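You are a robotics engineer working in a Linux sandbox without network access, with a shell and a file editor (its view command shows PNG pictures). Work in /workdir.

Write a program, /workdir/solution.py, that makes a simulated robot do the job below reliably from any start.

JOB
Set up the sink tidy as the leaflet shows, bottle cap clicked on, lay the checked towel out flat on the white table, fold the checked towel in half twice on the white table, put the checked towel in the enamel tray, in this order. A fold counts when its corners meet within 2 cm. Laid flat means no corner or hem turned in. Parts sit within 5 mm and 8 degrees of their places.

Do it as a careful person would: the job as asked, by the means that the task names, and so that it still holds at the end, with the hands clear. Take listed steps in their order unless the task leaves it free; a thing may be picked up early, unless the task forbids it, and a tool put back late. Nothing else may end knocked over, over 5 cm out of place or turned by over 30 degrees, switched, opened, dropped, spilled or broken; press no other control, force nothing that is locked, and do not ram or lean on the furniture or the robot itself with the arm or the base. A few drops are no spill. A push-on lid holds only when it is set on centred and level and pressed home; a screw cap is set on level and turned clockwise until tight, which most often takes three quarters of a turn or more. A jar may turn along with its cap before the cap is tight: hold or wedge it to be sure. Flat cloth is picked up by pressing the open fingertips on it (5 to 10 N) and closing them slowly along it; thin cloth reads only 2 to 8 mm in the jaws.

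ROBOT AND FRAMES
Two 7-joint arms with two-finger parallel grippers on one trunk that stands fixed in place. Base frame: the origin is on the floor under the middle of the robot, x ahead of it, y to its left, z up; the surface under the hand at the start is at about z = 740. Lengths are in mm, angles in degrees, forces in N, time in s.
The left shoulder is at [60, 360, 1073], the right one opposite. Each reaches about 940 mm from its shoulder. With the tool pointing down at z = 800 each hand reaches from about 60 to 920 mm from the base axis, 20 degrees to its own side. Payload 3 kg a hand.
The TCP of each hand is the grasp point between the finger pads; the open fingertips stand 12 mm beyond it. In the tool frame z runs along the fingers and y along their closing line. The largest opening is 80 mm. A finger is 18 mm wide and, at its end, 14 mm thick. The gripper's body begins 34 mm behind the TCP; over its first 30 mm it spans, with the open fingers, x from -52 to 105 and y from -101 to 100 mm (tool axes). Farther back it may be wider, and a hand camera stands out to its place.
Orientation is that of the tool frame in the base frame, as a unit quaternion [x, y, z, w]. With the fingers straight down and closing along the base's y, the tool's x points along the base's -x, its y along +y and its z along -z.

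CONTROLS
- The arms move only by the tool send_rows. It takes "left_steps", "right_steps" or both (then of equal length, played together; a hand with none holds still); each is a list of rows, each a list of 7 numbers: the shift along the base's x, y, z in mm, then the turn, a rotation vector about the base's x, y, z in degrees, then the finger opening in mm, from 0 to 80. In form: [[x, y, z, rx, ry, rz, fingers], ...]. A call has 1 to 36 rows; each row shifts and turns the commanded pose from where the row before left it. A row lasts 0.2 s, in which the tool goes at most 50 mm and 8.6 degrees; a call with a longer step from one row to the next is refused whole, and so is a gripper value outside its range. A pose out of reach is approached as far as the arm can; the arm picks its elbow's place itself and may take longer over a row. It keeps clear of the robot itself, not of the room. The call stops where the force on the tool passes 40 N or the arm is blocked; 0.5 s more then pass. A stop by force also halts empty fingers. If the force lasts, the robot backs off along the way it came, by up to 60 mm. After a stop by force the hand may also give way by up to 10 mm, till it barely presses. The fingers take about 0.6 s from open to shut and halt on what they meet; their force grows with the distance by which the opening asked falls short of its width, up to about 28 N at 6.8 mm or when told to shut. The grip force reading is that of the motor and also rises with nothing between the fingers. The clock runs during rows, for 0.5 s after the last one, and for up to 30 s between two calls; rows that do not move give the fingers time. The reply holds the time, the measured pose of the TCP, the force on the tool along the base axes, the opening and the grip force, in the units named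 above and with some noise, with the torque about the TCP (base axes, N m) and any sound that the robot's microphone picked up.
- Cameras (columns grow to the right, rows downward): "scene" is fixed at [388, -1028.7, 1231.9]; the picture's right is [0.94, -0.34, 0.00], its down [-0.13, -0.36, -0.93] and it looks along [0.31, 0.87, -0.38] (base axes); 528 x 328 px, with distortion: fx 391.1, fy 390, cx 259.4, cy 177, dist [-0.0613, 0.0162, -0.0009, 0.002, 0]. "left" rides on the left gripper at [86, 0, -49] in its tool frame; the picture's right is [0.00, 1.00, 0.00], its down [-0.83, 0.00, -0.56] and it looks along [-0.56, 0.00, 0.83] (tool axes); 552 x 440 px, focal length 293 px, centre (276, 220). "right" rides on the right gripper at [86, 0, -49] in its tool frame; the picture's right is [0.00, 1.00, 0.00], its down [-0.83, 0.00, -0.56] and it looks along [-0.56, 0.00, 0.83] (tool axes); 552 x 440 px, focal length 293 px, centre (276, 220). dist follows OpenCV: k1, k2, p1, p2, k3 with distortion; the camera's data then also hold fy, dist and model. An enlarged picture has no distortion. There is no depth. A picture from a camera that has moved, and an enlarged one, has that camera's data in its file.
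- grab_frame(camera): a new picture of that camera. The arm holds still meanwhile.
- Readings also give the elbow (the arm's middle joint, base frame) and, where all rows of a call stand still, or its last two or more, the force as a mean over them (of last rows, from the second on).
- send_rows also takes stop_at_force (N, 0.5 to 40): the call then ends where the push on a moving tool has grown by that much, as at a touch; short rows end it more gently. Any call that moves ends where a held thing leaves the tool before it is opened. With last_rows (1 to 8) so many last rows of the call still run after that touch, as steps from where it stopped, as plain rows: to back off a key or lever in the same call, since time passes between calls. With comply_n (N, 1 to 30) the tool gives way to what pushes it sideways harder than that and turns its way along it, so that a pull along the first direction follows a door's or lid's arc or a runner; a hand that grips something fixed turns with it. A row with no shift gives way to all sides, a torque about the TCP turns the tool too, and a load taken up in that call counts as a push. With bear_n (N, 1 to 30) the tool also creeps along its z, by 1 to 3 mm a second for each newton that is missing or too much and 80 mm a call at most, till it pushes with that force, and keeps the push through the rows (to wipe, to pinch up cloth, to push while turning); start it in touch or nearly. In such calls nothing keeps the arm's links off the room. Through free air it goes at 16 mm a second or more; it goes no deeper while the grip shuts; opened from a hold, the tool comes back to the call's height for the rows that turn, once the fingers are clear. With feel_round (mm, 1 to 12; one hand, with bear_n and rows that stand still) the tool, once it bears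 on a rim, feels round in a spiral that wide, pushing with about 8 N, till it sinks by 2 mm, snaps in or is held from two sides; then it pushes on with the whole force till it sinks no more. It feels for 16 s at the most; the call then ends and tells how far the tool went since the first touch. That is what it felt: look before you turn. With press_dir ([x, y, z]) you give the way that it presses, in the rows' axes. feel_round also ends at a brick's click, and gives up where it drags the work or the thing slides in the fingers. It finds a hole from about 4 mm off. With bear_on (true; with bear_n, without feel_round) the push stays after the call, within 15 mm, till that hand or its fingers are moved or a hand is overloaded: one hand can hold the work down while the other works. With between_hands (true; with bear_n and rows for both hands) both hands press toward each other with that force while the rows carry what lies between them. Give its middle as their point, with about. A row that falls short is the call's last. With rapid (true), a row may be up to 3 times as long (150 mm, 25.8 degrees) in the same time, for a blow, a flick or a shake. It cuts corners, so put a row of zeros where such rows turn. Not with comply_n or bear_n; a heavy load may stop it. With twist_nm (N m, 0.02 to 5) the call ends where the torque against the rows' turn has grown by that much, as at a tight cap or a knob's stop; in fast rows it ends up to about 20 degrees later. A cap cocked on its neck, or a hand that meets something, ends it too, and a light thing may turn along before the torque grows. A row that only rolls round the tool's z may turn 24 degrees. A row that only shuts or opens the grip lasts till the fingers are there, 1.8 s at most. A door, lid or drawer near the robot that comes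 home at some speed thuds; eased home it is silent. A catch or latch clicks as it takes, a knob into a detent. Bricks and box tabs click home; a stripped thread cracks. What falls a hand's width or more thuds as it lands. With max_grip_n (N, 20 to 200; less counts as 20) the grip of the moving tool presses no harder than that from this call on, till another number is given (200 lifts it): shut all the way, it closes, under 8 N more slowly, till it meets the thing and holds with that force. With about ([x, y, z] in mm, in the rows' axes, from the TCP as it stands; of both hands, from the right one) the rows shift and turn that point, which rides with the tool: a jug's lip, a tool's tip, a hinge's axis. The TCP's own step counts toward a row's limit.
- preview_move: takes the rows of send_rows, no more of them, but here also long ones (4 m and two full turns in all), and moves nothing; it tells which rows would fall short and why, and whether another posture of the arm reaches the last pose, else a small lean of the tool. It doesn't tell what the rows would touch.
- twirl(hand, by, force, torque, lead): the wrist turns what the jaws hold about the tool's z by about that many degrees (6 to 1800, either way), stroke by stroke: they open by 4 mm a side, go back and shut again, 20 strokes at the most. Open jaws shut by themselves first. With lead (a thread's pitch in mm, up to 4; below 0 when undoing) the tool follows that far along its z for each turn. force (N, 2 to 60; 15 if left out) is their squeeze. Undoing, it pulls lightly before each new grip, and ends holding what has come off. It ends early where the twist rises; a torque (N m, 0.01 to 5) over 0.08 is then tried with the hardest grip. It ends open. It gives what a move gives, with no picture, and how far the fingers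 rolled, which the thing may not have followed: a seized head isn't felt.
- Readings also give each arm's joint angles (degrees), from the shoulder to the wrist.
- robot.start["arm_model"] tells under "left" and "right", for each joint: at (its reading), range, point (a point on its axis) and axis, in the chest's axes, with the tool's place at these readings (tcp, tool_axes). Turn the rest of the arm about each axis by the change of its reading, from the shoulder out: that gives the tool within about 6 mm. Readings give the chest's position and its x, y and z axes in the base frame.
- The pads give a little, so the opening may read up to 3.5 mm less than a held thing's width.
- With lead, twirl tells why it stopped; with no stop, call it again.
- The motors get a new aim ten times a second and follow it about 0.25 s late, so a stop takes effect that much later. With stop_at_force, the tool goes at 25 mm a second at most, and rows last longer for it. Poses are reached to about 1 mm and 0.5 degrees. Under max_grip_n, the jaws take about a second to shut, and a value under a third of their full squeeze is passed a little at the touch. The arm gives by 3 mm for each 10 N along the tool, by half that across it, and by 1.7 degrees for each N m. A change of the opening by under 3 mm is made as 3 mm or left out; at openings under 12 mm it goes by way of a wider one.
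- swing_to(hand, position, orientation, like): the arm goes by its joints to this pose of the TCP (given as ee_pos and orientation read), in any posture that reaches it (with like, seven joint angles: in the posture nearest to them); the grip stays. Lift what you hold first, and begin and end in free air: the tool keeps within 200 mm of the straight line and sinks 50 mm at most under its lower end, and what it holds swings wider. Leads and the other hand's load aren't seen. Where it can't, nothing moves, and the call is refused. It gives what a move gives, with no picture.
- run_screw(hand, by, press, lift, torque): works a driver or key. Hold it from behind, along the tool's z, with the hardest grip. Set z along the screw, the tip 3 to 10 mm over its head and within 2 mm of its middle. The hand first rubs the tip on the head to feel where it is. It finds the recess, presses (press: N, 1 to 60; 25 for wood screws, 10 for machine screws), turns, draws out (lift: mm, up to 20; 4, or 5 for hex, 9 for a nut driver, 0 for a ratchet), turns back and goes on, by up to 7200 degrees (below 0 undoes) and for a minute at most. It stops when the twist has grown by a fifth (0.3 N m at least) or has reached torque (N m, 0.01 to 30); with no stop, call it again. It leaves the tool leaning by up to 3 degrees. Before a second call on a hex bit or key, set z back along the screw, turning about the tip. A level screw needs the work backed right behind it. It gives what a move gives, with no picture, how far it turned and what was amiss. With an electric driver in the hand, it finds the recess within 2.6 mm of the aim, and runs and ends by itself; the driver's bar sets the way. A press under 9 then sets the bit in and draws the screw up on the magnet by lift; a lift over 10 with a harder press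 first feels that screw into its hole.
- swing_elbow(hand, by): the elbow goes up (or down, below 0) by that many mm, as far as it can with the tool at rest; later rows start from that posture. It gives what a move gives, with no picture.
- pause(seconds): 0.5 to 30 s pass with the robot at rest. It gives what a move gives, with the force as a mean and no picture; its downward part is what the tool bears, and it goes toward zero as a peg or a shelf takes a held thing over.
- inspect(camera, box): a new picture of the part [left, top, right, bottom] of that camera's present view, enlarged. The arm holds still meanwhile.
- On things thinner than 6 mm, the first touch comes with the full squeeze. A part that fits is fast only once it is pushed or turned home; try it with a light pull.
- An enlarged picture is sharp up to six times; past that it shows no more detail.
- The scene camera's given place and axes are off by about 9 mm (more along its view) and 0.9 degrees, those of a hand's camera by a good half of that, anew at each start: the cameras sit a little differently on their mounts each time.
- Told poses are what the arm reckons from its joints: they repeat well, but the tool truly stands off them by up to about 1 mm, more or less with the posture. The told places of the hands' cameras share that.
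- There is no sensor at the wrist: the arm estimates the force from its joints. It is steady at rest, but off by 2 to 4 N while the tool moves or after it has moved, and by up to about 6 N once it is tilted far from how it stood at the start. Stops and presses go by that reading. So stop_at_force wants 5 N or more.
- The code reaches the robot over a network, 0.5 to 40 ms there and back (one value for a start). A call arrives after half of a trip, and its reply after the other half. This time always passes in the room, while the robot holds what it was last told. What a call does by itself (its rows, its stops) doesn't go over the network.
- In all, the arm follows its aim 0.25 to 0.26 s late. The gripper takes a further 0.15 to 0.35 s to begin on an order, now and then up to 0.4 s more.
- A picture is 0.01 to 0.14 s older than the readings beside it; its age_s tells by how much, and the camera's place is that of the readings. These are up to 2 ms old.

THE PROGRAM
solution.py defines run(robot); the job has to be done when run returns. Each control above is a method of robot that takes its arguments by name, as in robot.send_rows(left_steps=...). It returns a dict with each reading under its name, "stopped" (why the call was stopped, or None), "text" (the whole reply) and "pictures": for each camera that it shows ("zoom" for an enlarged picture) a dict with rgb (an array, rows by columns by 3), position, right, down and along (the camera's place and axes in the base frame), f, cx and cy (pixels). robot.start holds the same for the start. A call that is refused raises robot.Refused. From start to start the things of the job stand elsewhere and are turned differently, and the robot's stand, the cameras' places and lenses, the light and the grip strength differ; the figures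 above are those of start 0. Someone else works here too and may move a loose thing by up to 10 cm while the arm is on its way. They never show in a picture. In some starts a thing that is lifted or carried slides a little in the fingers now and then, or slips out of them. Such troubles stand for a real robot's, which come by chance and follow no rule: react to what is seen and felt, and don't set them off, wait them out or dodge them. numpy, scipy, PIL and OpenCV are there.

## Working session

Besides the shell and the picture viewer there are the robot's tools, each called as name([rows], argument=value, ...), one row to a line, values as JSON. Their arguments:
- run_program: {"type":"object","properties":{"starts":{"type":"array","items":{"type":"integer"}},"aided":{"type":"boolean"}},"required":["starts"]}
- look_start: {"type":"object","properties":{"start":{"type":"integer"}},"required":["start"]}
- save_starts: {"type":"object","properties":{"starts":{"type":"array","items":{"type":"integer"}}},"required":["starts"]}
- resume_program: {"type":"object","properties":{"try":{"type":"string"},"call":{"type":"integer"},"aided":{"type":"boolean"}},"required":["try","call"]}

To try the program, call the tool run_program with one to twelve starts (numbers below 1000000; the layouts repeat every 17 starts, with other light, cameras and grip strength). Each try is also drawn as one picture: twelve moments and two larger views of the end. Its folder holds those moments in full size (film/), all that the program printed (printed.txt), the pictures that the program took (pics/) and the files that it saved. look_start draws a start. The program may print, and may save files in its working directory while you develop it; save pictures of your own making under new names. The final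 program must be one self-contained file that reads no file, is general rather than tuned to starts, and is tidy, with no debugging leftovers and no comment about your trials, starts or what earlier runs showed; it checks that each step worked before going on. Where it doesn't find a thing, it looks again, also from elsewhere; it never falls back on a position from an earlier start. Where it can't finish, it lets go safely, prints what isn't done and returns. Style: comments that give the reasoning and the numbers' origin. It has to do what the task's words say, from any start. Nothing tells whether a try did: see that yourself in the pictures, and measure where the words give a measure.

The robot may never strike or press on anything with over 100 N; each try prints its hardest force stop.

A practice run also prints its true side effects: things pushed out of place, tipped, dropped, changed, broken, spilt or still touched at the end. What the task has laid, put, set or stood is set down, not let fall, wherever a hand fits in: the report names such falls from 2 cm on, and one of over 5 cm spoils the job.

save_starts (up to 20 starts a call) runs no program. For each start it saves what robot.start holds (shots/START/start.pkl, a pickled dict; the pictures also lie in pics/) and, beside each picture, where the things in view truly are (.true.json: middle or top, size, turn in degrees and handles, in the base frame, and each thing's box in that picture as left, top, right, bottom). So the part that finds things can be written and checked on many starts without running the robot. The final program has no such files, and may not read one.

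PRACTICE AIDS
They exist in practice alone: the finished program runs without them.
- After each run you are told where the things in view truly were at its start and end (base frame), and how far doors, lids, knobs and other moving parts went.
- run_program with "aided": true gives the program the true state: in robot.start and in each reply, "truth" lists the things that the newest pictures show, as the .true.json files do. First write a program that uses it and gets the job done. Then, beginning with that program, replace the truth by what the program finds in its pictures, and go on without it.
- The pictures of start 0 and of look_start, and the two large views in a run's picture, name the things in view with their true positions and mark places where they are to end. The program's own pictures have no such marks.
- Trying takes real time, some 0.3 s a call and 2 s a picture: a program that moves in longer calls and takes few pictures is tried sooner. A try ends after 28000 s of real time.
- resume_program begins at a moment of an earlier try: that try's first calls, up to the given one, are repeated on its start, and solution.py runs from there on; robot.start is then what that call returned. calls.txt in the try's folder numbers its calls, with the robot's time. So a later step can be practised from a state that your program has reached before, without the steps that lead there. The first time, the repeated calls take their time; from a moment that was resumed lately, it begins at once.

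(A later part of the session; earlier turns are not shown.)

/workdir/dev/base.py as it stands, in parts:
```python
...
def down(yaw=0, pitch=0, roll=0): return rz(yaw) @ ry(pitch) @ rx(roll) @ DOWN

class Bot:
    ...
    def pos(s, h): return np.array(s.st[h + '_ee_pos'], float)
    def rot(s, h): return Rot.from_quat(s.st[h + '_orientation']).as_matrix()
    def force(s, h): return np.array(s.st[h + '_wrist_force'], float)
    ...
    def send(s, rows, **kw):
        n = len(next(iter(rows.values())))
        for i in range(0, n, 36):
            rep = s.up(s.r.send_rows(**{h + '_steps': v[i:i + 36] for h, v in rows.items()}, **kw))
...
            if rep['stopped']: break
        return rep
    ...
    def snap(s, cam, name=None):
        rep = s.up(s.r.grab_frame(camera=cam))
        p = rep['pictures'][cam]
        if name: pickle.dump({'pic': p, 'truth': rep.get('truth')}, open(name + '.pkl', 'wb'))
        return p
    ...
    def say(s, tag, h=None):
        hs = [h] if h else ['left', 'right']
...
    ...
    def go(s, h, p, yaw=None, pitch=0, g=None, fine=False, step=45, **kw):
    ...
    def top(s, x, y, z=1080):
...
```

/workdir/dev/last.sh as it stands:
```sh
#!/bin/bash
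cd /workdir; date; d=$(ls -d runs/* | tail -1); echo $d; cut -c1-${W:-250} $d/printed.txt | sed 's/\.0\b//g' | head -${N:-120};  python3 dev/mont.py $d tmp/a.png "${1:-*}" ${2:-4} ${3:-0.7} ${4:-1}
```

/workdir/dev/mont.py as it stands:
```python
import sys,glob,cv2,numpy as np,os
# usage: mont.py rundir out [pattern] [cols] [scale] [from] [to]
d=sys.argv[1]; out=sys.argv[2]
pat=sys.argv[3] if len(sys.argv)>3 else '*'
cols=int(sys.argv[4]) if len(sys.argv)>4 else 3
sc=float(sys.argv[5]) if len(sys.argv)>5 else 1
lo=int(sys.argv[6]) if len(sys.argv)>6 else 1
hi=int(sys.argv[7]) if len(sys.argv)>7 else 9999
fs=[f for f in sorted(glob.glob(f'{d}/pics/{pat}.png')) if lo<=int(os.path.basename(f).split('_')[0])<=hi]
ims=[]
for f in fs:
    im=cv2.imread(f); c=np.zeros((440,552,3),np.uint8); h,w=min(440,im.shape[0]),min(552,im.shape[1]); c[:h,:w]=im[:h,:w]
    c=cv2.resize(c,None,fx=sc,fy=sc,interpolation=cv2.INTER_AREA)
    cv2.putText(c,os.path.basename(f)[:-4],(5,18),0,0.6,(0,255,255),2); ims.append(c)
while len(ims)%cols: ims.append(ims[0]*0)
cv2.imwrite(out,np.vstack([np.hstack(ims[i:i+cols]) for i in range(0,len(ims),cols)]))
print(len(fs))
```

View /workdir/tmp/a.png

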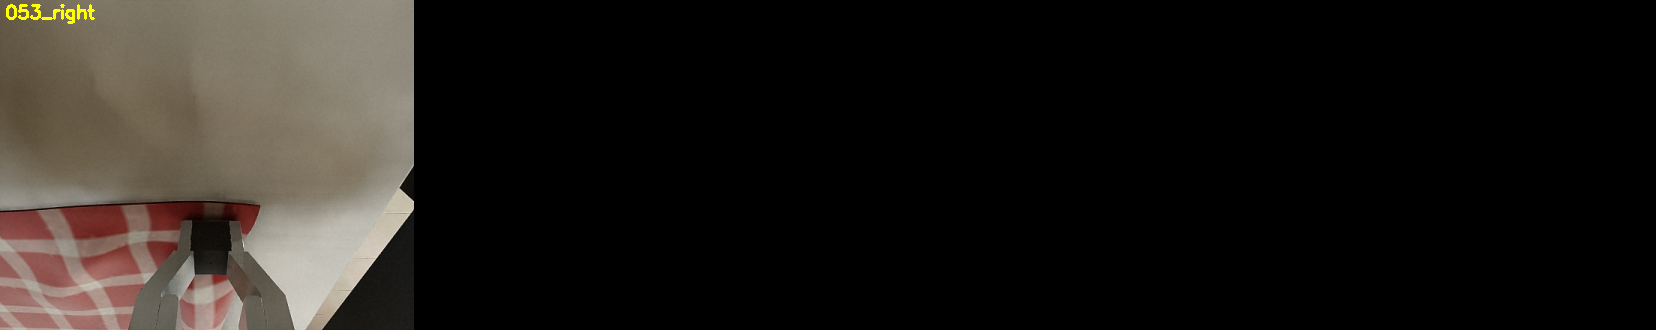

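```bash
cd /workdir; cat > dev/e9.py <<'EOF'
def run(robot):
    b = Bot(robot)
    b.go('left', [450, 400, 1000], -90, 0)
    h = 'right'
    def step(dz, g, n=1, **kw):
        b.grip[h] = g
        b.send({h: [[0, 0, dz / n, 0, 0, 0, float(g)]] * n}, **kw)
        return f"z={b.pos(h)[2]} F={b.force(h).tolist()} T={b.st[h+'_torque']} w={b.st[h+'_grip_width']} t={b.st['time_s']} {(b.st['stopped'] or '')[:50]}"
    for x, y, w, depth, n in ((340, -58, 36, 1.5, 10), (440, -52, 36, 3, 10), (540, -52, 36, 3, 3), (630, -58, 36, 1.5, 10), (340, 60, 50, 3, 10), (630, 60, 26, 3, 8)):
        print('---', x, y, w, depth, n)
        b.go(h, [x, y, 800], 90, 0, g=w); b.go(h, [x, y, 760], 90, 0)
        print('tilt', Rot.from_matrix(b.rot(h) @ down(90).T).as_rotvec(degrees=True).round(2))
        print(step(-2, w)); f0 = b.force(h)[2]; cz = b.pos(h)[2]
        while cz > 754 - depth + .5:
            d = min(1.5, cz - (754 - depth)); cz -= d
            print(step(-d, w))
        gs = np.linspace(w, 0, n + 1)[1:]
        for part in (gs[:n // 2], gs[n // 2:]):
            b.send({h: [[0] * 6 + [float(g)] for g in part]}); b.grip[h] = part[-1]; b.say('closing', h)
        print('up', step(15, 0)); b.snap(h)
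        step(-12, 0); step(0, w); step(40, w)
    b.top(470, 170)
EOF
cat dev/base.py dev/e9.py > solution.py
```

```text
(no output)
```

resume_program(try="runs/010_start6", call=32, aided=true)

```text
start 6: the program ran to its end; ended at 171 s after 92 calls; force stops 0; side effects: none; picture: runs/012_start6/film.png
truly, at the start (base frame, mm): sink tidy middle [513.0, -355.0, 756.0], turned 58.0 degrees; dish sponge middle [580.0, -150.0, 769.0], turned -112.0 degrees; brush cup middle [467.0, -193.0, 773.0], turned 142.0 degrees; pot brush middle [305.0, -273.0, 790.0], turned 16.0 degrees; soap bottle middle [678.0, -315.0, 797.0], turned 2.0 degrees; bottle cap middle [367.0, -187.0, 753.0], turned -106.0 degrees; checked towel middle [499.0, 157.0, 751.0], its own corners [[341.0, 42.0, 741.0], [667.0, 41.0, 741.0], [658.0, 255.0, 741.0], [327.0, 261.0, 741.0]], 43% lying open; white table top [625.0, 70.0, 740.0], turned 90.0 degrees; towel tray top [478.0, 461.0, 744.0], turned -69.0 degrees; sink tidy leaflet middle [842.0, -181.0, 873.0], turned -84.0 degrees; enamel tray middle [478.0, 461.0, 754.0], turned -69.0 degrees
truly, at the end (base frame, mm): sink tidy middle [513.0, -355.0, 756.0], turned 58.0 degrees; dish sponge middle [580.0, -150.0, 769.0], turned -112.0 degrees; brush cup middle [467.0, -193.0, 773.0], turned 142.0 degrees; pot brush middle [305.0, -273.0, 790.0], turned 16.0 degrees; soap bottle middle [678.0, -315.0, 797.0], turned 2.0 degrees; bottle cap middle [367.0, -187.0, 753.0], turned -106.0 degrees; checked towel middle [480.0, 169.0, 742.0], its own corners [[295.0, -81.0, 741.0], [641.0, -87.0, 741.0], [661.0, 403.0, 741.0], [331.0, 404.0, 741.0]], 94% lying open; white table top [625.0, 70.0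, 740.0], turned 90.0 degrees; towel tray top [478.0, 613.0, 744.0], turned -69.0 degrees; sink tidy leaflet middle [842.0, -181.0, 873.0], turned -84.0 degrees
[-0.12, 0.26, 0.09] w=36.5 t=103.2 
[104.5] closing: right p=[540.2, -51.3, 753.9] F=[-0.1, 0.1, 7.0] w=22.2 g=2.3 
[110.9] closing: right p=[539.7, -51.2, 753.8] F=[0.1, -0.1, 7.2] w=1.1 g=2.4 
up z=765.6 F=[0.2, 0.2, 0.5] T=[-0.07, 0.03, 0.02] w=0.6 t=111.7 stopped in row 1 (right hand): the held thing left
--- 630 -58 36 1.5 10
tilt [ 0.24  0.08 -0.08]
z=758.1 F=[0.3, -0.8, 1.8] T=[0.13, -0.03, 0.08] w=35.5 t=117.2 
z=755.8 F=[0.5, -1.4, 1.9] T=[0.17, -0.01, 0.09] w=35.5 t=118.0 
z=754.9 F=[0.0, -1.4, 1.5] T=[0.16, -0.04, 0.09] w=35.5 t=118.7 
z=753.7 F=[-0.4, -1.8, 3.5] T=[0.11, -0.02, 0.11] w=35.7 t=119.4 
z=753.5 F=[-0.8, -1.9, 5.6] T=[0.07, 0.03, 0.11] w=35.7 t=120.1 
[122.3] closing: right p=[630.2, -57.5, 753.6] F=[-1.8, -0.7, 6.1] w=16.1 g=2.1 
[124.2] closing: right p=[630.4, -57.6, 753.7] F=[-1.7, -0.3, 6.1] w=1.3 g=41.7 
up z=766.7 F=[-0.1, 0.1, -0.5] T=[-0.05, -0.01, 0.05] w=1.3 t=125.0 
--- 340 60 50 3 10
tilt [ 0.    0.16 -0.16]
z=758.0 F=[0.5, -0.2, 0.4] T=[0.01, 0.0, 0.01] w=50.4 t=135.4 
z=756.4 F=[1.1, -0.3, 1.0] T=[-0.01, 0.03, -0.01] w=50.4 t=136.1 
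z=754.8 F=[1.4, -0.2, 2.0] T=[-0.02, 0.06, -0.03] w=50.4 t=136.8 
z=754.2 F=[1.1, -0.5, 1.8] T=[0.03, 0.04, -0.02] w=50.4 t=137.6 
z=753.9 F=[0.5, -1.6, 5.5] T=[0.03, 0.06, -0.01] w=50.4 t=138.3 
z=753.8 F=[-0.1, -2.4, 8.7] T=[0.03, 0.08, -0.01] w=50.4 t=139.0 
[142.3] closing: right p=[340.2, 61.1, 753.8] F=[1.3, 0.2, 7.6] w=23.6 g=0.8 
[144.8] closing: right p=[341.7, 60.8, 754.0] F=[-1.3, 0.7, 1.2] w=2.3 g=29.3 stopped in row 4 (right hand): the held thing left the tool; the comma
up z=768.4 F=[-0.7, 0.3, -0.5] T=[-0.08, -0.01, -0.01] w=2.3 t=146.0 
--- 630 60 26 3 8
tilt [-0.08 -0.08  0.08]
z=758.0 F=[-0.1, -1.0, 0.1] T=[0.11, 0.04, 0.03] w=26.4 t=152.2 
z=756.2 F=[0.2, -1.1, 0.2] T=[0.08, 0.09, 0.04] w=26.4 t=152.9 
z=754.8 F=[0.1, -0.7, 0.1] T=[0.02, 0.07, 0.08] w=26.4 t=153.7 
z=753.9 F=[-0.1, -0.1, 1.5] T=[-0.05, 0.09, 0.1] w=26.4 t=154.4 
z=753.7 F=[-0.6, -0.6, 3.7] T=[-0.05, 0.11, 0.11] w=26.4 t=155.1 
z=753.5 F=[-1.4, -2.1, 5.4] T=[0.05, 0.08, 0.09] w=26.4 t=155.8 
[158.0] closing: right p=[631.7, 61.5, 754.5] F=[-1.2, -0.9, 0.6] w=11.0 g=0.6 stopped in row 4 (right hand): the held thing left the tool; the comma
[161.1] closing: right p=[631.5, 61.5, 754.4] F=[-1.3, -0.8, -0.6] w=0.0 g=31.7 
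up z=768.6 F=[0.1, 0.1, -0.7] T=[-0.03, -0.08, -0.01] w=0.0 t=161.8 
   towel top ([[295.0, -81.0, 741.0], [641.0, -87.0, 741.0], [661.0, 403.0, 741.0], [331.0, 404.0, 741.0]], 758.0, 0.94)
```

```bash
/workdir/dev/last.sh '*' 4 0.75 42
```

```text
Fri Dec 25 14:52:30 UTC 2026
runs/012_start6
--- 340 -58 36 1.5 10
tilt [-0.   -0.16 -0.16]
z=758.3 F=[1.1, -1.3, 2] T=[0.13, 0.23, 0.07] w=36.3 t=63 
z=757 F=[0.3, -1.2, 2.3] T=[0.12, 0.15, 0.12] w=36.3 t=63.8 
z=755.7 F=[0.1, -1.2, 1.8] T=[0.09, 0.12, 0.13] w=36.3 t=64.5 
z=754.3 F=[-0.2, -1.4, 2.8] T=[0.06, 0.1, 0.18] w=36.3 t=65.2 
z=753.8 F=[0.2, -1.6, 6.2] T=[0.08, 0.24, 0.18] w=36.3 t=66 
[68.7] closing: right p=[341.2, -57.6, 753.9] F=[0.4, -1.5, 5.9] w=16.3 g=1.1 
[72] closing: right p=[341, -57.8, 753.9] F=[-0.1, -1.4, 6] w=1.5 g=42 
up z=767.5 F=[1.2, 0.4, -1.8] T=[-0.04, 0.19, 0.03] w=1.5 t=72.8 
--- 440 -52 36 3 10
tilt [ 0.24 -0.24  0.  ]
z=758.2 F=[0.7, 1.5, 1.6] T=[-0.04, 0.09, 0.09] w=35.5 t=78 
z=756.6 F=[0.2, 1, 1.4] T=[0, 0.02, 0.08] w=35.5 t=78.7 
z=754.7 F=[0.5, 2.3, 1.1] T=[-0.09, 0.02, 0.1] w=35.5 t=79.4 
z=754.3 F=[-0.4, 2.2, 2] T=[-0.08, -0.05, 0.09] w=35.5 t=80.1 
z=753.8 F=[-1, 1.6, 5.8] T=[-0.16, -0.02, 0.1] w=35.5 t=80.9 
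z=753.7 F=[-1.9, 0.8, 8.9] T=[-0.18, 0.04, 0.11] w=35.5 t=81.6 
[85] closing: right p=[440.8, -51.1, 753.9] F=[-0.6, 0, 7.2] w=16.5 g=1.4 
[89.1] closing: right p=[441.1, -51.5, 753.8] F=[0.1, 0.4, 8.2] w=2.3 g=42.5 
up z=765.2 F=[1.4, 0.9, -3] T=[-0.07, 0.15, 0.09] w=2.3 t=89.8 
--- 540 -52 36 3 3
tilt [-0.41 -0.24  0.16]
z=758.2 F=[1.2, -0.5, 1.6] T=[-0.12, 0.03, 0.08] w=36.3 t=99.6 
z=756.6 F=[1.4, -0.7, 2.2] T=[-0.09, 0.04, 0.12] w=36.3 t=100.3 
z=754.9 F=[1.7, -0.8, 2.2] T=[-0.04, 0.08, 0.08] w=36.3 t=101 
z=754.1 F=[1.8, -0.7, 3.6] T=[-0.06, 0.18, 0.07] w=36.3 t=101.8 
z=753.9 F=[1.3, -1.3, 6.2] T=[-0.08, 0.23, 0.09] w=36.5 t=102.5 
z=753.8 F=[0.3, -1.7, 9.2] T=[-0.12, 0.26, 0.09] w=36.5 t=103.2 
[104.5] closing: right p=[540.2, -51.3, 753.9] F=[-0.1, 0.1, 7] w=22.2 g=2.3 
[110.9] closing: right p=[539.7, -51.2, 753.8] F=[0.1, -0.1, 7.2] w=1.1 g=2.4 
up z=765.6 F=[0.2, 0.2, 0.5] T=[-0.07, 0.03, 0.02] w=0.6 t=111.7 stopped in row 1 (right hand): the held thing left
--- 630 -58 36 1.5 10
tilt [ 0.24  0.08 -0.08]
z=758.1 F=[0.3, -0.8, 1.8] T=[0.13, -0.03, 0.08] w=35.5 t=117.2 
z=755.8 F=[0.5, -1.4, 1.9] T=[0.17, -0.01, 0.09] w=35.5 t=118 
z=754.9 F=[0, -1.4, 1.5] T=[0.16, -0.04, 0.09] w=35.5 t=118.7 
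z=753.7 F=[-0.4, -1.8, 3.5] T=[0.11, -0.02, 0.11] w=35.7 t=119.4 
z=753.5 F=[-0.8, -1.9, 5.6] T=[0.07, 0.03, 0.11] w=35.7 t=120.1 
[122.3] closing: right p=[630.2, -57.5, 753.6] F=[-1.8, -0.7, 6.1] w=16.1 g=2.1 
[124.2] closing: right p=[630.4, -57.6, 753.7] F=[-1.7, -0.3, 6.1] w=1.3 g=41.7 
up z=766.7 F=[-0.1, 0.1, -0.5] T=[-0.05, -0.01, 0.05] w=1.3 t=125 
--- 340 60 50 3 10
tilt [ 0.    0.16 -0.16]
z=758 F=[0.5, -0.2, 0.4] T=[0.01, 0, 0.01] w=50.4 t=135.4 
z=756.4 F=[1.1, -0.3, 1] T=[-0.01, 0.03, -0.01] w=50.4 t=136.1 
z=754.8 F=[1.4, -0.2, 2] T=[-0.02, 0.06, -0.03] w=50.4 t=136.8 
z=754.2 F=[1.1, -0.5, 1.8] T=[0.03, 0.04, -0.02] w=50.4 t=137.6 
z=753.9 F=[0.5, -1.6, 5.5] T=[0.03, 0.06, -0.01] w=50.4 t=138.3 
z=753.8 F=[-0.1, -2.4, 8.7] T=[0.03, 0.08, -0.01] w=50.4 t=139 
[142.3] closing: right p=[340.2, 61.1, 753.8] F=[1.3, 0.2, 7.6] w=23.6 g=0.8 
[144.8] closing: right p=[341.7, 60.8, 754] F=[-1.3, 0.7, 1.2] w=2.3 g=29.3 stopped in row 4 (right hand): the held thing left the tool; the comma
up z=768.4 F=[-0.7, 0.3, -0.5] T=[-0.08, -0.01, -0.01] w=2.3 t=146 
--- 630 60 26 3 8
tilt [-0.08 -0.08  0.08]
z=758 F=[-0.1, -1, 0.1] T=[0.11, 0.04, 0.03] w=26.4 t=152.2 
z=756.2 F=[0.2, -1.1, 0.2] T=[0.08, 0.09, 0.04] w=26.4 t=152.9 
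z=754.8 F=[0.1, -0.7, 0.1] T=[0.02, 0.07, 0.08] w=26.4 t=153.7 
z=753.9 F=[-0.1, -0.1, 1.5] T=[-0.05, 0.09, 0.1] w=26.4 t=154.4 
z=753.7 F=[-0.6, -0.6, 3.7] T=[-0.05, 0.11, 0.11] w=26.4 t=155.1 
z=753.5 F=[-1.4, -2.1, 5.4] T=[0.05, 0.08, 0.09] w=26.4 t=155.8 
[158] closing: right p=[631.7, 61.5, 754.5] F=[-1.2, -0.9, 0.6] w=11 g=0.6 stopped in row 4 (right hand): the held thing left the tool; the comma
[161.1] closing: right p=[631.5, 61.5, 754.4] F=[-1.3, -0.8, -0.6] w=0 g=31.7 
up z=768.6 F=[0.1, 0.1, -0.7] T=[-0.03, -0.08, -0.01] w=0 t=161.8 
   towel top ([[295, -81, 741], [641, -87, 741], [661, 403, 741], [331, 404, 741]], 758, 0.94)
8
```

View /workdir/tmp/a.png

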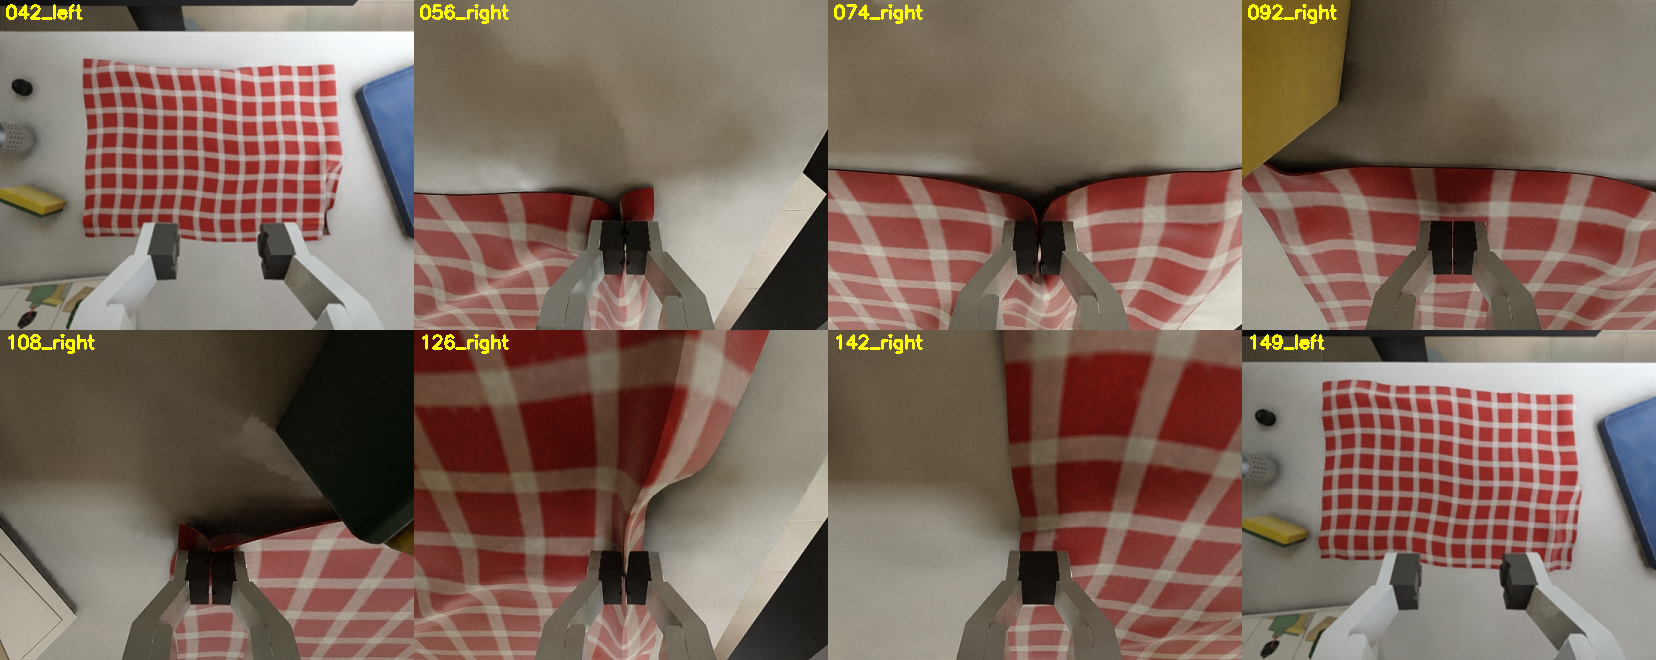

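```bash
cd /workdir && ls && ls dev runs && cat dev/base.py
```

```text
dev
pics
runs
shots
solution.py
start0
tmp
dev:
base.py
e1.py
e2.py
e3.py
e4.py
e5.py
e6.py
e7.py
e8.py
e9.py
last.sh
layouts.py
mont.py

runs:
002_start1
003_start0
004_start0
005_start3
006_start3
007_start3
008_start3
009_start3
010_start6
011_start6
012_start6
import numpy as np, cv2, pickle
from scipy.spatial.transform import Rotation as Rot

DOWN = np.diag([-1.0, 1.0, -1.0])
def rz(a): return Rot.from_euler('z', a, degrees=True).as_matrix()
def ry(a): return Rot.from_euler('y', a, degrees=True).as_matrix()
def rx(a): return Rot.from_euler('x', a, degrees=True).as_matrix()
def down(yaw=0, pitch=0, roll=0): return rz(yaw) @ ry(pitch) @ rx(roll) @ DOWN

class Bot:
    def __init__(s, robot):
        s.r = robot; s.st = dict(robot.start); s.grip = {h: 80.0 for h in ('left', 'right')}
        s.n = 0
        for h in s.grip:
            w = s.st[h + '_grip_width']
            s.grip[h] = min(80.0, w) if s.st[h+'_grasp_force'] < 3 else 0
    def up(s, rep):
        s.st.update(rep); return rep
    def pos(s, h): return np.array(s.st[h + '_ee_pos'], float)
    def rot(s, h): return Rot.from_quat(s.st[h + '_orientation']).as_matrix()
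    def force(s, h): return np.array(s.st[h + '_wrist_force'], float)
    def rows(s, h, p=None, R=None, g=None, step=45, astep=8, n=None):
        d = np.zeros(3) if p is None else np.array(p, float) - s.pos(h)
        w = np.zeros(3) if R is None else Rot.from_matrix(R @ s.rot(h).T).as_rotvec(degrees=True)
        if g is not None: s.grip[h] = g
        if n is None: n = int(max(1, np.ceil(np.linalg.norm(d) / step), np.ceil(np.linalg.norm(w) / astep)))
        return [[*map(float, d / n), *map(float, w / n), float(s.grip[h])]] * n
    def send(s, rows, **kw):
        n = len(next(iter(rows.values())))
        for i in range(0, n, 36):
            rep = s.up(s.r.send_rows(**{h + '_steps': v[i:i + 36] for h, v in rows.items()}, **kw))
            if 'short' in rep['text']: print('SHORT', [l for l in rep['text'].split('\n') if 'short' in l])
            if rep['stopped']: break
        return rep
    def move(s, h, p=None, R=None, g=None, step=45, astep=8, **kw):
        return s.send({h: s.rows(h, p, R, g, step, astep)}, **kw)
    def move2(s, L, Rr, step=45, astep=8, **kw):
        n = max(len(s.rows('left', *L, step=step, astep=astep)), len(s.rows('right', *Rr, step=step, astep=astep)))
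        return s.send({'left': s.rows('left', *L, n=n), 'right': s.rows('right', *Rr, n=n)}, **kw)
    def snap(s, cam, name=None):
        rep = s.up(s.r.grab_frame(camera=cam))
        p = rep['pictures'][cam]
        if name: pickle.dump({'pic': p, 'truth': rep.get('truth')}, open(name + '.pkl', 'wb'))
        return p
    def truth(s):
        return {t['name']: t for t in s.st.get('truth', [])}
    def say(s, tag, h=None):
        hs = [h] if h else ['left', 'right']
        print(f"[{s.st['time_s']:.1f}] {tag}:", '; '.join(f"{k} p={s.pos(k).tolist()} F={s.force(k).tolist()} w={s.st[k+'_grip_width']} g={s.st[k+'_grasp_force']}" for k in hs), (s.st['stopped'] or '')[:70])
    def towel(s, tag=''):
        t = s.truth().get('checked towel')
        print('   towel', tag, t and (t['own_corners'], t['top_z'], t['lies_open']))
        return t and np.array(t['own_corners'])
    def pinch(s, h, xy, yaw, w=36, f=7, pitch=0):
        s.move(h, [*xy, 800], down(yaw, pitch), w)
        s.move(h, [*xy, 765])
        s.move(h, [*xy, 745], stop_at_force=5, step=4); s.say('touch', h)
        n = 10
        rows = [[0] * 6 + [w]] * 3 + [[0] * 6 + [float(x)] for x in np.linspace(w, 0, n + 1)[1:]] + [[0] * 7] * 2
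        s.grip[h] = 0
        s.send({h: rows}, bear_n=f); s.say('pinched', h)
    def yaw(s, h):
        x = s.rot(h) @ [0, 1, 0]
        a = np.degrees(np.arctan2(x[1], x[0])) - 90
        mid = 60 if h == 'right' else -60
        return (a - mid + 180) % 360 - 180 + mid
    def go(s, h, p, yaw=None, pitch=0, g=None, fine=False, step=45, **kw):
        y0 = s.yaw(h)
        if yaw is None: yaw = y0
        R0 = s.rot(h); p0 = s.pos(h); p = np.array(p, float)
        T0 = rz(-y0) @ R0; T1 = down(0, pitch)
        w = Rot.from_matrix(T1 @ T0.T).as_rotvec(degrees=True)
        n = int(max(1, np.ceil(np.linalg.norm(p - p0) / step), np.ceil(np.hypot(abs(yaw - y0), np.linalg.norm(w)) / 8)))
        if g is not None: s.grip[h] = g
        rows = []; Rp = R0
        for i in range(1, n + 1):
            R = rz(y0 + (yaw - y0) * i / n) @ Rot.from_rotvec(w * i / n, degrees=True).as_matrix() @ T0
            rows.append([*map(float, (p - p0) / n), *map(float, Rot.from_matrix(R @ Rp.T).as_rotvec(degrees=True)), float(s.grip[h])]); Rp = R
        rep = s.send({h: rows}, **kw)
        if fine:
            for k in range(3):
                e = p - s.pos(h); print('   err', e.round(1), Rot.from_matrix(down(yaw, pitch) @ s.rot(h).T).as_rotvec(degrees=True).round(2))
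                if np.linalg.norm(e) < 0.35: break
                rep = s.move(h, p, down(yaw, pitch))
        return rep
    def grip_to(s, h, g, **kw):
        s.grip[h] = g
        return s.send({h: [[0] * 6 + [float(g)]]}, **kw)
    def path(s, h, p, yaw, pitch, n):
        y0 = s.yaw(h); R0 = s.rot(h); p0 = s.pos(h); p = np.array(p, float)
        T0 = rz(-y0) @ R0; T1 = down(0, pitch)
        w = Rot.from_matrix(T1 @ T0.T).as_rotvec(degrees=True)
        if n is None: return np.linalg.norm(p - p0), np.hypot(abs(yaw - y0), np.linalg.norm(w))
        rows = []; Rp = R0
        for i in range(1, n + 1):
            R = rz(y0 + (yaw - y0) * i / n) @ Rot.from_rotvec(w * i / n, degrees=True).as_matrix() @ T0
            rows.append([*map(float, (p - p0) / n), *map(float, Rot.from_matrix(R @ Rp.T).as_rotvec(degrees=True)), float(s.grip[h])]); Rp = R
        return rows
    def both(s, L, R, step=45, **kw):
        T = {'left': L, 'right': R}
        n = int(max(max(1, np.ceil(d / step), np.ceil(a / 8)) for d, a in (s.path(h, *T[h], None) for h in T)))
        return s.send({h: s.path(h, *T[h], n) for h in T}, **kw)
    def pinch2(s, h, xy, yaw, w=36, f=7, pitch=0, n=10, z=765, must=True):
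        s.go(h, [*xy, 810], yaw, pitch, g=w)
        s.go(h, [*xy, z], yaw, pitch)
        s.go(h, [*xy, 745], yaw, pitch, stop_at_force=5, step=4); s.say('touch', h)
        rows = [[0] * 6 + [w]] * 2 + [[0] * 6 + [float(x)] for x in np.linspace(w, 0, n + 1)[1:]]
        s.grip[h] = 0
        s.send({h: rows}, bear_n=f, press_dir=[0, 0, -1]); s.say('pinched', h)
        if must and s.st[h + '_grip_width'] < 0.5: s.snap(h); raise SystemExit('no cloth')
    def open2(s, g):
        s.grip = {h: g for h in s.grip}
        s.send({h: [[0] * 6 + [float(g)]] * 3 for h in s.grip})
    def top(s, x, y, z=1080):
        s.go('right', [500, -330, 1050], 90, 0); s.go('left', [x + 80, y, z], 0, 34); s.snap('left'); return s.towel('top')
```

```bash
cd /workdir && cat dev/e3.py && cat dev/e8.py && cat dev/e9.py && cat dev/last.sh dev/mont.py dev/layouts.py
```

```text
def run(robot):
    b = Bot(robot); h = 'right'
    def look(name, p, yaw, pitch):
        b.go(h, p, yaw, pitch); b.snap(h, name)
    look('o1', [640, -330, 1100], 0, 34)
    T = b.truth()
    t = T['sink tidy']; c = np.array(t['centre']); a = t['yaw']
    wrap = lambda y: (y + 100) % 360 - 100
    web = c + rz(a) @ [0, -16, 0]
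    gy = (a + 90 + 30) % 180 - 30
    b.go(h, [*web[:2], 900], gy, g=45, fine=True); b.snap(h, 'web')
    b.go(h, [*web[:2], 768], gy); b.grip_to(h, 0); b.say('web', h)
    b.go(h, [*web[:2], 900], gy); b.snap(h, 'web2'); print(b.truth().get('sink tidy')); b.say('up', h)
    b.go(h, [680, -520, 900], gy + 80)
    b.go(h, [680, -520, 775]); print(b.truth().get('sink tidy'))
    b.go(h, [680, -520, 760], stop_at_force=6, step=4); b.say('down', h)
    b.grip_to(h, 45); b.go(h, [680, -520, 900])
    look('o2', [660, -400, 1100], 0, 34)
    T = b.truth(); t = T['sink tidy']; c = np.array(t['centre']); a = t['yaw']; print(t)
    def part(name, seat, zg, w, gy, dy, depth, **kw):
        p = np.array(T[name]['centre'])[:2]
        b.go(h, [*p, 930], gy, g=w, fine=True); b.snap(h, name + '_a')
        b.go(h, [*p, zg], gy, fine=True); b.snap(h, name + '_b')
        b.grip_to(h, 0); b.say(name, h)
        b.go(h, [*p, zg + 130], gy); b.snap(h, name + '_c'); print(b.truth().get(name)); b.say('up', h)
        q = (c + rz(a) @ [*seat, 0])[:2]
        b.go(h, [*q, zg + 130], gy + dy)
        b.go(h, [*q, zg + depth + 6], gy + dy, fine=True); b.snap(h, name + '_d'); print(b.truth().get(name), q)
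        b.go(h, [*q, zg], gy + dy, stop_at_force=8, step=4); b.say('in', h); print(b.truth().get(name))
        return q
    def leave(w):
        b.grip_to(h, w); b.go(h, [*b.pos(h)[:2], 950])
    sy = (T['dish sponge']['yaw'] + 30) % 180 - 30
    d = wrap(sy + a - T['dish sponge']['yaw']) - sy
    part('dish sponge', (0, 36), 792, 45, sy, d, 32); leave(40)
    part('brush cup', (-39, -16), 800, 76, (a + 90) % 180, 0, 32); leave(64)
    part('pot brush', (-39, -16), 828, 60, (a + 90) % 180, 0, 76); leave(45)
    d = (a - T['soap bottle']['yaw'] + 180) % 360 - 180
    part('soap bottle', (39, -16), 850, 50, 60 - d / 2, d, 32); leave(45)
    look('o3', [660, -400, 1100], 0, 34); print(b.truth())
    # tray
    b.go('left', [600, 300, 1050], 0, 34); b.snap('left', 'tray')
    t = b.truth()['enamel tray']; c = np.array(t['centre']); a = t['yaw']
    p = c + rz(a) @ [116, 0, 0]
    b.go('left', [*p[:2], 800], a + 90, g=30); b.go('left', [*p[:2], 763]); b.grip_to('left', 0); b.say('tray', 'left')
    b.go('left', [p[0], p[1] + 150, 763], step=15); b.say('tray', 'left'); b.grip_to('left', 30)
    b.go('left', [600, 400, 1050], 0, 34); b.snap('left', 'tray2'); print(b.truth())
def run(robot):
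    try: run2(robot)
    except SystemExit as e: print(e)
def frame(p, q):
    u = (q - p)[:2]; u = u / np.linalg.norm(u)
    return u, np.array([-u[1], u[0]]), np.degrees(np.arctan2(u[1], u[0]))
def run2(robot):
    b = Bot(robot)
    c = b.towel()
    pr = c[0][:2] + [28, 15]; pl = c[3][:2] + [28, -15]
    b.both(([*pl, 900], -90, 0), ([*pr, 900], 90, 0))
    b.pinch2('left', pl, -90); b.pinch2('right', pr, 90); b.towel()
    yc = 170
    def two(x, z, half, step, pitch=0):
        b.both(([x, yc + half, z], -90, pitch), ([x, yc - half, z], 90, pitch), step=step); b.towel()
    two(450, 950, 215, 30)
    two(720, 1100, 215, 25)
    two(720, 1100, 232, 10); b.snap('scene'); b.say('hang')
    two(370, 785, 232, 30); b.say('low')
    two(315, 757, 232, 10)
    b.open2(36); b.towel()
    two(315, 850, 232, 20)
    c = b.top(430, yc); print('FLAT')
    m0 = (c[0] + c[3])[:2] / 2; m1 = (c[1] + c[2])[:2] / 2
    u, v, a = frame(m0, m1)
    pn, pf = m0 + 18 * u, m1 - 18 * u
    b.both(([*pf, 900], a - 180, 0), ([*pn - [0, 50], 900], a, 0))
    b.pinch2('left', pf, a - 180); b.towel()
    b.pinch2('right', pn, a); b.towel()
    def two(s, z, step):
        b.both(([*pf + s * v, z], a - 180, 0), ([*pn + s * v, z], a, 0), step=step); b.towel()
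    two(0, 1020, 20); b.say('up')
    two(-120, 1020, 15); b.snap('scene')
    two(-115, 995, 15)
    two(110, 775, 15)
    two(135, 758, 10); b.snap('left')
    b.open2(36); b.towel()
    two(135, 900, 20)
    c = b.top(430, yc); print('FOLDED')
    # second fold, far end onto the near end
    far = (c[1] + c[2])[:2] / 2; near = (c[0] + c[3])[:2] / 2
    u, v, a = frame(near, far)
    pr = far - 28 * u + 18 * v; pl = far - 28 * u + 225 * v
    b.both(([*pl, 900], a - 90, 0), ([*pr, 900], a + 90, 0))
    b.pinch2('left', pl, a - 90); b.pinch2('right', pr, a + 90); b.towel()
    D = np.linalg.norm(far - near) - 56
    def two(s, z, step):
        b.both(([*pl - s * u, z], a - 90, 0), ([*pr - s * u, z], a + 90, 0), step=step); b.towel()
    two(40, 840, 15); b.snap('scene'); b.snap('right')
    two(D / 2, 890, 15); b.snap('scene')
    two(D - 50, 830, 15); b.snap('right')
    two(D, 768, 10); b.snap('right'); b.snap('left')
    b.open2(36); b.towel()
    two(D, 900, 20)
    c = b.top(400, yc); print('FOLDED 2')
def run(robot):
    b = Bot(robot)
    b.go('left', [450, 400, 1000], -90, 0)
    h = 'right'
    def step(dz, g, n=1, **kw):
        b.grip[h] = g
        b.send({h: [[0, 0, dz / n, 0, 0, 0, float(g)]] * n}, **kw)
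        return f"z={b.pos(h)[2]} F={b.force(h).tolist()} T={b.st[h+'_torque']} w={b.st[h+'_grip_width']} t={b.st['time_s']} {(b.st['stopped'] or '')[:50]}"
    for x, y, w, depth, n in ((340, -58, 36, 1.5, 10), (440, -52, 36, 3, 10), (540, -52, 36, 3, 3), (630, -58, 36, 1.5, 10), (340, 60, 50, 3, 10), (630, 60, 26, 3, 8)):
        print('---', x, y, w, depth, n)
        b.go(h, [x, y, 800], 90, 0, g=w); b.go(h, [x, y, 760], 90, 0)
        print('tilt', Rot.from_matrix(b.rot(h) @ down(90).T).as_rotvec(degrees=True).round(2))
        print(step(-2, w)); f0 = b.force(h)[2]; cz = b.pos(h)[2]
        while cz > 754 - depth + .5:
            d = min(1.5, cz - (754 - depth)); cz -= d
            print(step(-d, w))
        gs = np.linspace(w, 0, n + 1)[1:]
        for part in (gs[:n // 2], gs[n // 2:]):
            b.send({h: [[0] * 6 + [float(g)] for g in part]}); b.grip[h] = part[-1]; b.say('closing', h)
        print('up', step(15, 0)); b.snap(h)
        step(-12, 0); step(0, w); step(40, w)
    b.top(470, 170)
#!/bin/bash
cd /workdir; date; d=$(ls -d runs/* | tail -1); echo $d; cut -c1-${W:-250} $d/printed.txt | sed 's/\.0\b//g' | head -${N:-120};  python3 dev/mont.py $d tmp/a.png "${1:-*}" ${2:-4} ${3:-0.7} ${4:-1}
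import sys,glob,cv2,numpy as np,os
# usage: mont.py rundir out [pattern] [cols] [scale] [from] [to]
d=sys.argv[1]; out=sys.argv[2]
pat=sys.argv[3] if len(sys.argv)>3 else '*'
cols=int(sys.argv[4]) if len(sys.argv)>4 else 3
sc=float(sys.argv[5]) if len(sys.argv)>5 else 1
lo=int(sys.argv[6]) if len(sys.argv)>6 else 1
hi=int(sys.argv[7]) if len(sys.argv)>7 else 9999
fs=[f for f in sorted(glob.glob(f'{d}/pics/{pat}.png')) if lo<=int(os.path.basename(f).split('_')[0])<=hi]
ims=[]
for f in fs:
    im=cv2.imread(f); c=np.zeros((440,552,3),np.uint8); h,w=min(440,im.shape[0]),min(552,im.shape[1]); c[:h,:w]=im[:h,:w]
    c=cv2.resize(c,None,fx=sc,fy=sc,interpolation=cv2.INTER_AREA)
    cv2.putText(c,os.path.basename(f)[:-4],(5,18),0,0.6,(0,255,255),2); ims.append(c)
while len(ims)%cols: ims.append(ims[0]*0)
cv2.imwrite(out,np.vstack([np.hstack(ims[i:i+cols]) for i in range(0,len(ims),cols)]))
print(len(fs))
import json,glob,numpy as np,cv2
def layout(i):
    T={}
    for f in glob.glob(f'/workdir/shots/{i}/pics/*.true.json'):
        for t in json.load(open(f))['things']: T[t['name']]=t
    return T
def rect(c,s,yaw):
    a=np.radians(yaw); u=np.array([np.cos(a),np.sin(a)]); v=np.array([-u[1],u[0]])
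    return np.array([np.array(c[:2])+i*s[0]/2*u+j*s[1]/2*v for i,j in((-1,-1),(1,-1),(1,1),(-1,1))])
def sep(A,B):
    best=-1e9
    for P in (A,B):
        for k in range(2):
            e=P[k+1]-P[k]; n=np.array([-e[1],e[0]])/np.linalg.norm(e)
            a=A@n;b=B@n; best=max(best,a.min()-b.max(),b.min()-a.max())
    return best
if __name__=='__main__':
    ims=[]
    for i in range(17):
        T=layout(i); im=np.full((330,440,3),255,np.uint8)
        px=lambda P:np.int32(np.c_[(720-P[:,1])/3.1,(1220-P[:,0])/3.1])
        obs=[]
        for n,t in T.items():
            if 'own_corners' in t: cv2.polylines(im,[px(np.array(t['own_corners'])[:,:2])],True,(0,0,255)); continue
            if n=='towel tray' and 'enamel tray' in T: continue
            P=rect(t.get('centre',t.get('top')),t['size'],t['yaw'])
            big=n in('sink tidy','sink tidy leaflet','enamel tray','towel tray')
            cv2.polylines(im,[px(P)],True,(0,0,0) if big else (180,180,180))
            if big: obs.append(P)
            if n=='white table': x0=P[:,0].min()
        out=[]
        for name,angs,col in(('y',range(60,121,5),(0,160,0)),('x',range(-30,31,5),(255,0,0))):
            best=(-1e9,)
            for a in angs:
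                for x in range(450,800,10):
                    for y in range(-100,300,10):
                        P=rect((x,y),(500,330),a)
                        s=min([sep(P,o) for o in obs]+[P[:,0].min()-x0, 960-np.linalg.norm(P,axis=1).max()+20])
                        if s>best[0]: best=(s,x,y,a,P)
            out.append((name,round(best[0]),*best[1:4])); cv2.polylines(im,[px(best[4])],True,col,2)
        print(i,x0,out,[ (T[k].get('centre'),T[k]['yaw']) for k in T if 'leaflet' in k], len(obs))
        cv2.putText(im,str(i),(5,25),0,0.8,(0,0,0),2); ims.append(im)
    ims+= [ims[0]*0+255]*3
    cv2.imwrite('/workdir/tmp/a.png',np.vstack([np.hstack(ims[r*4:r*4+4]) for r in range(5)]))
```

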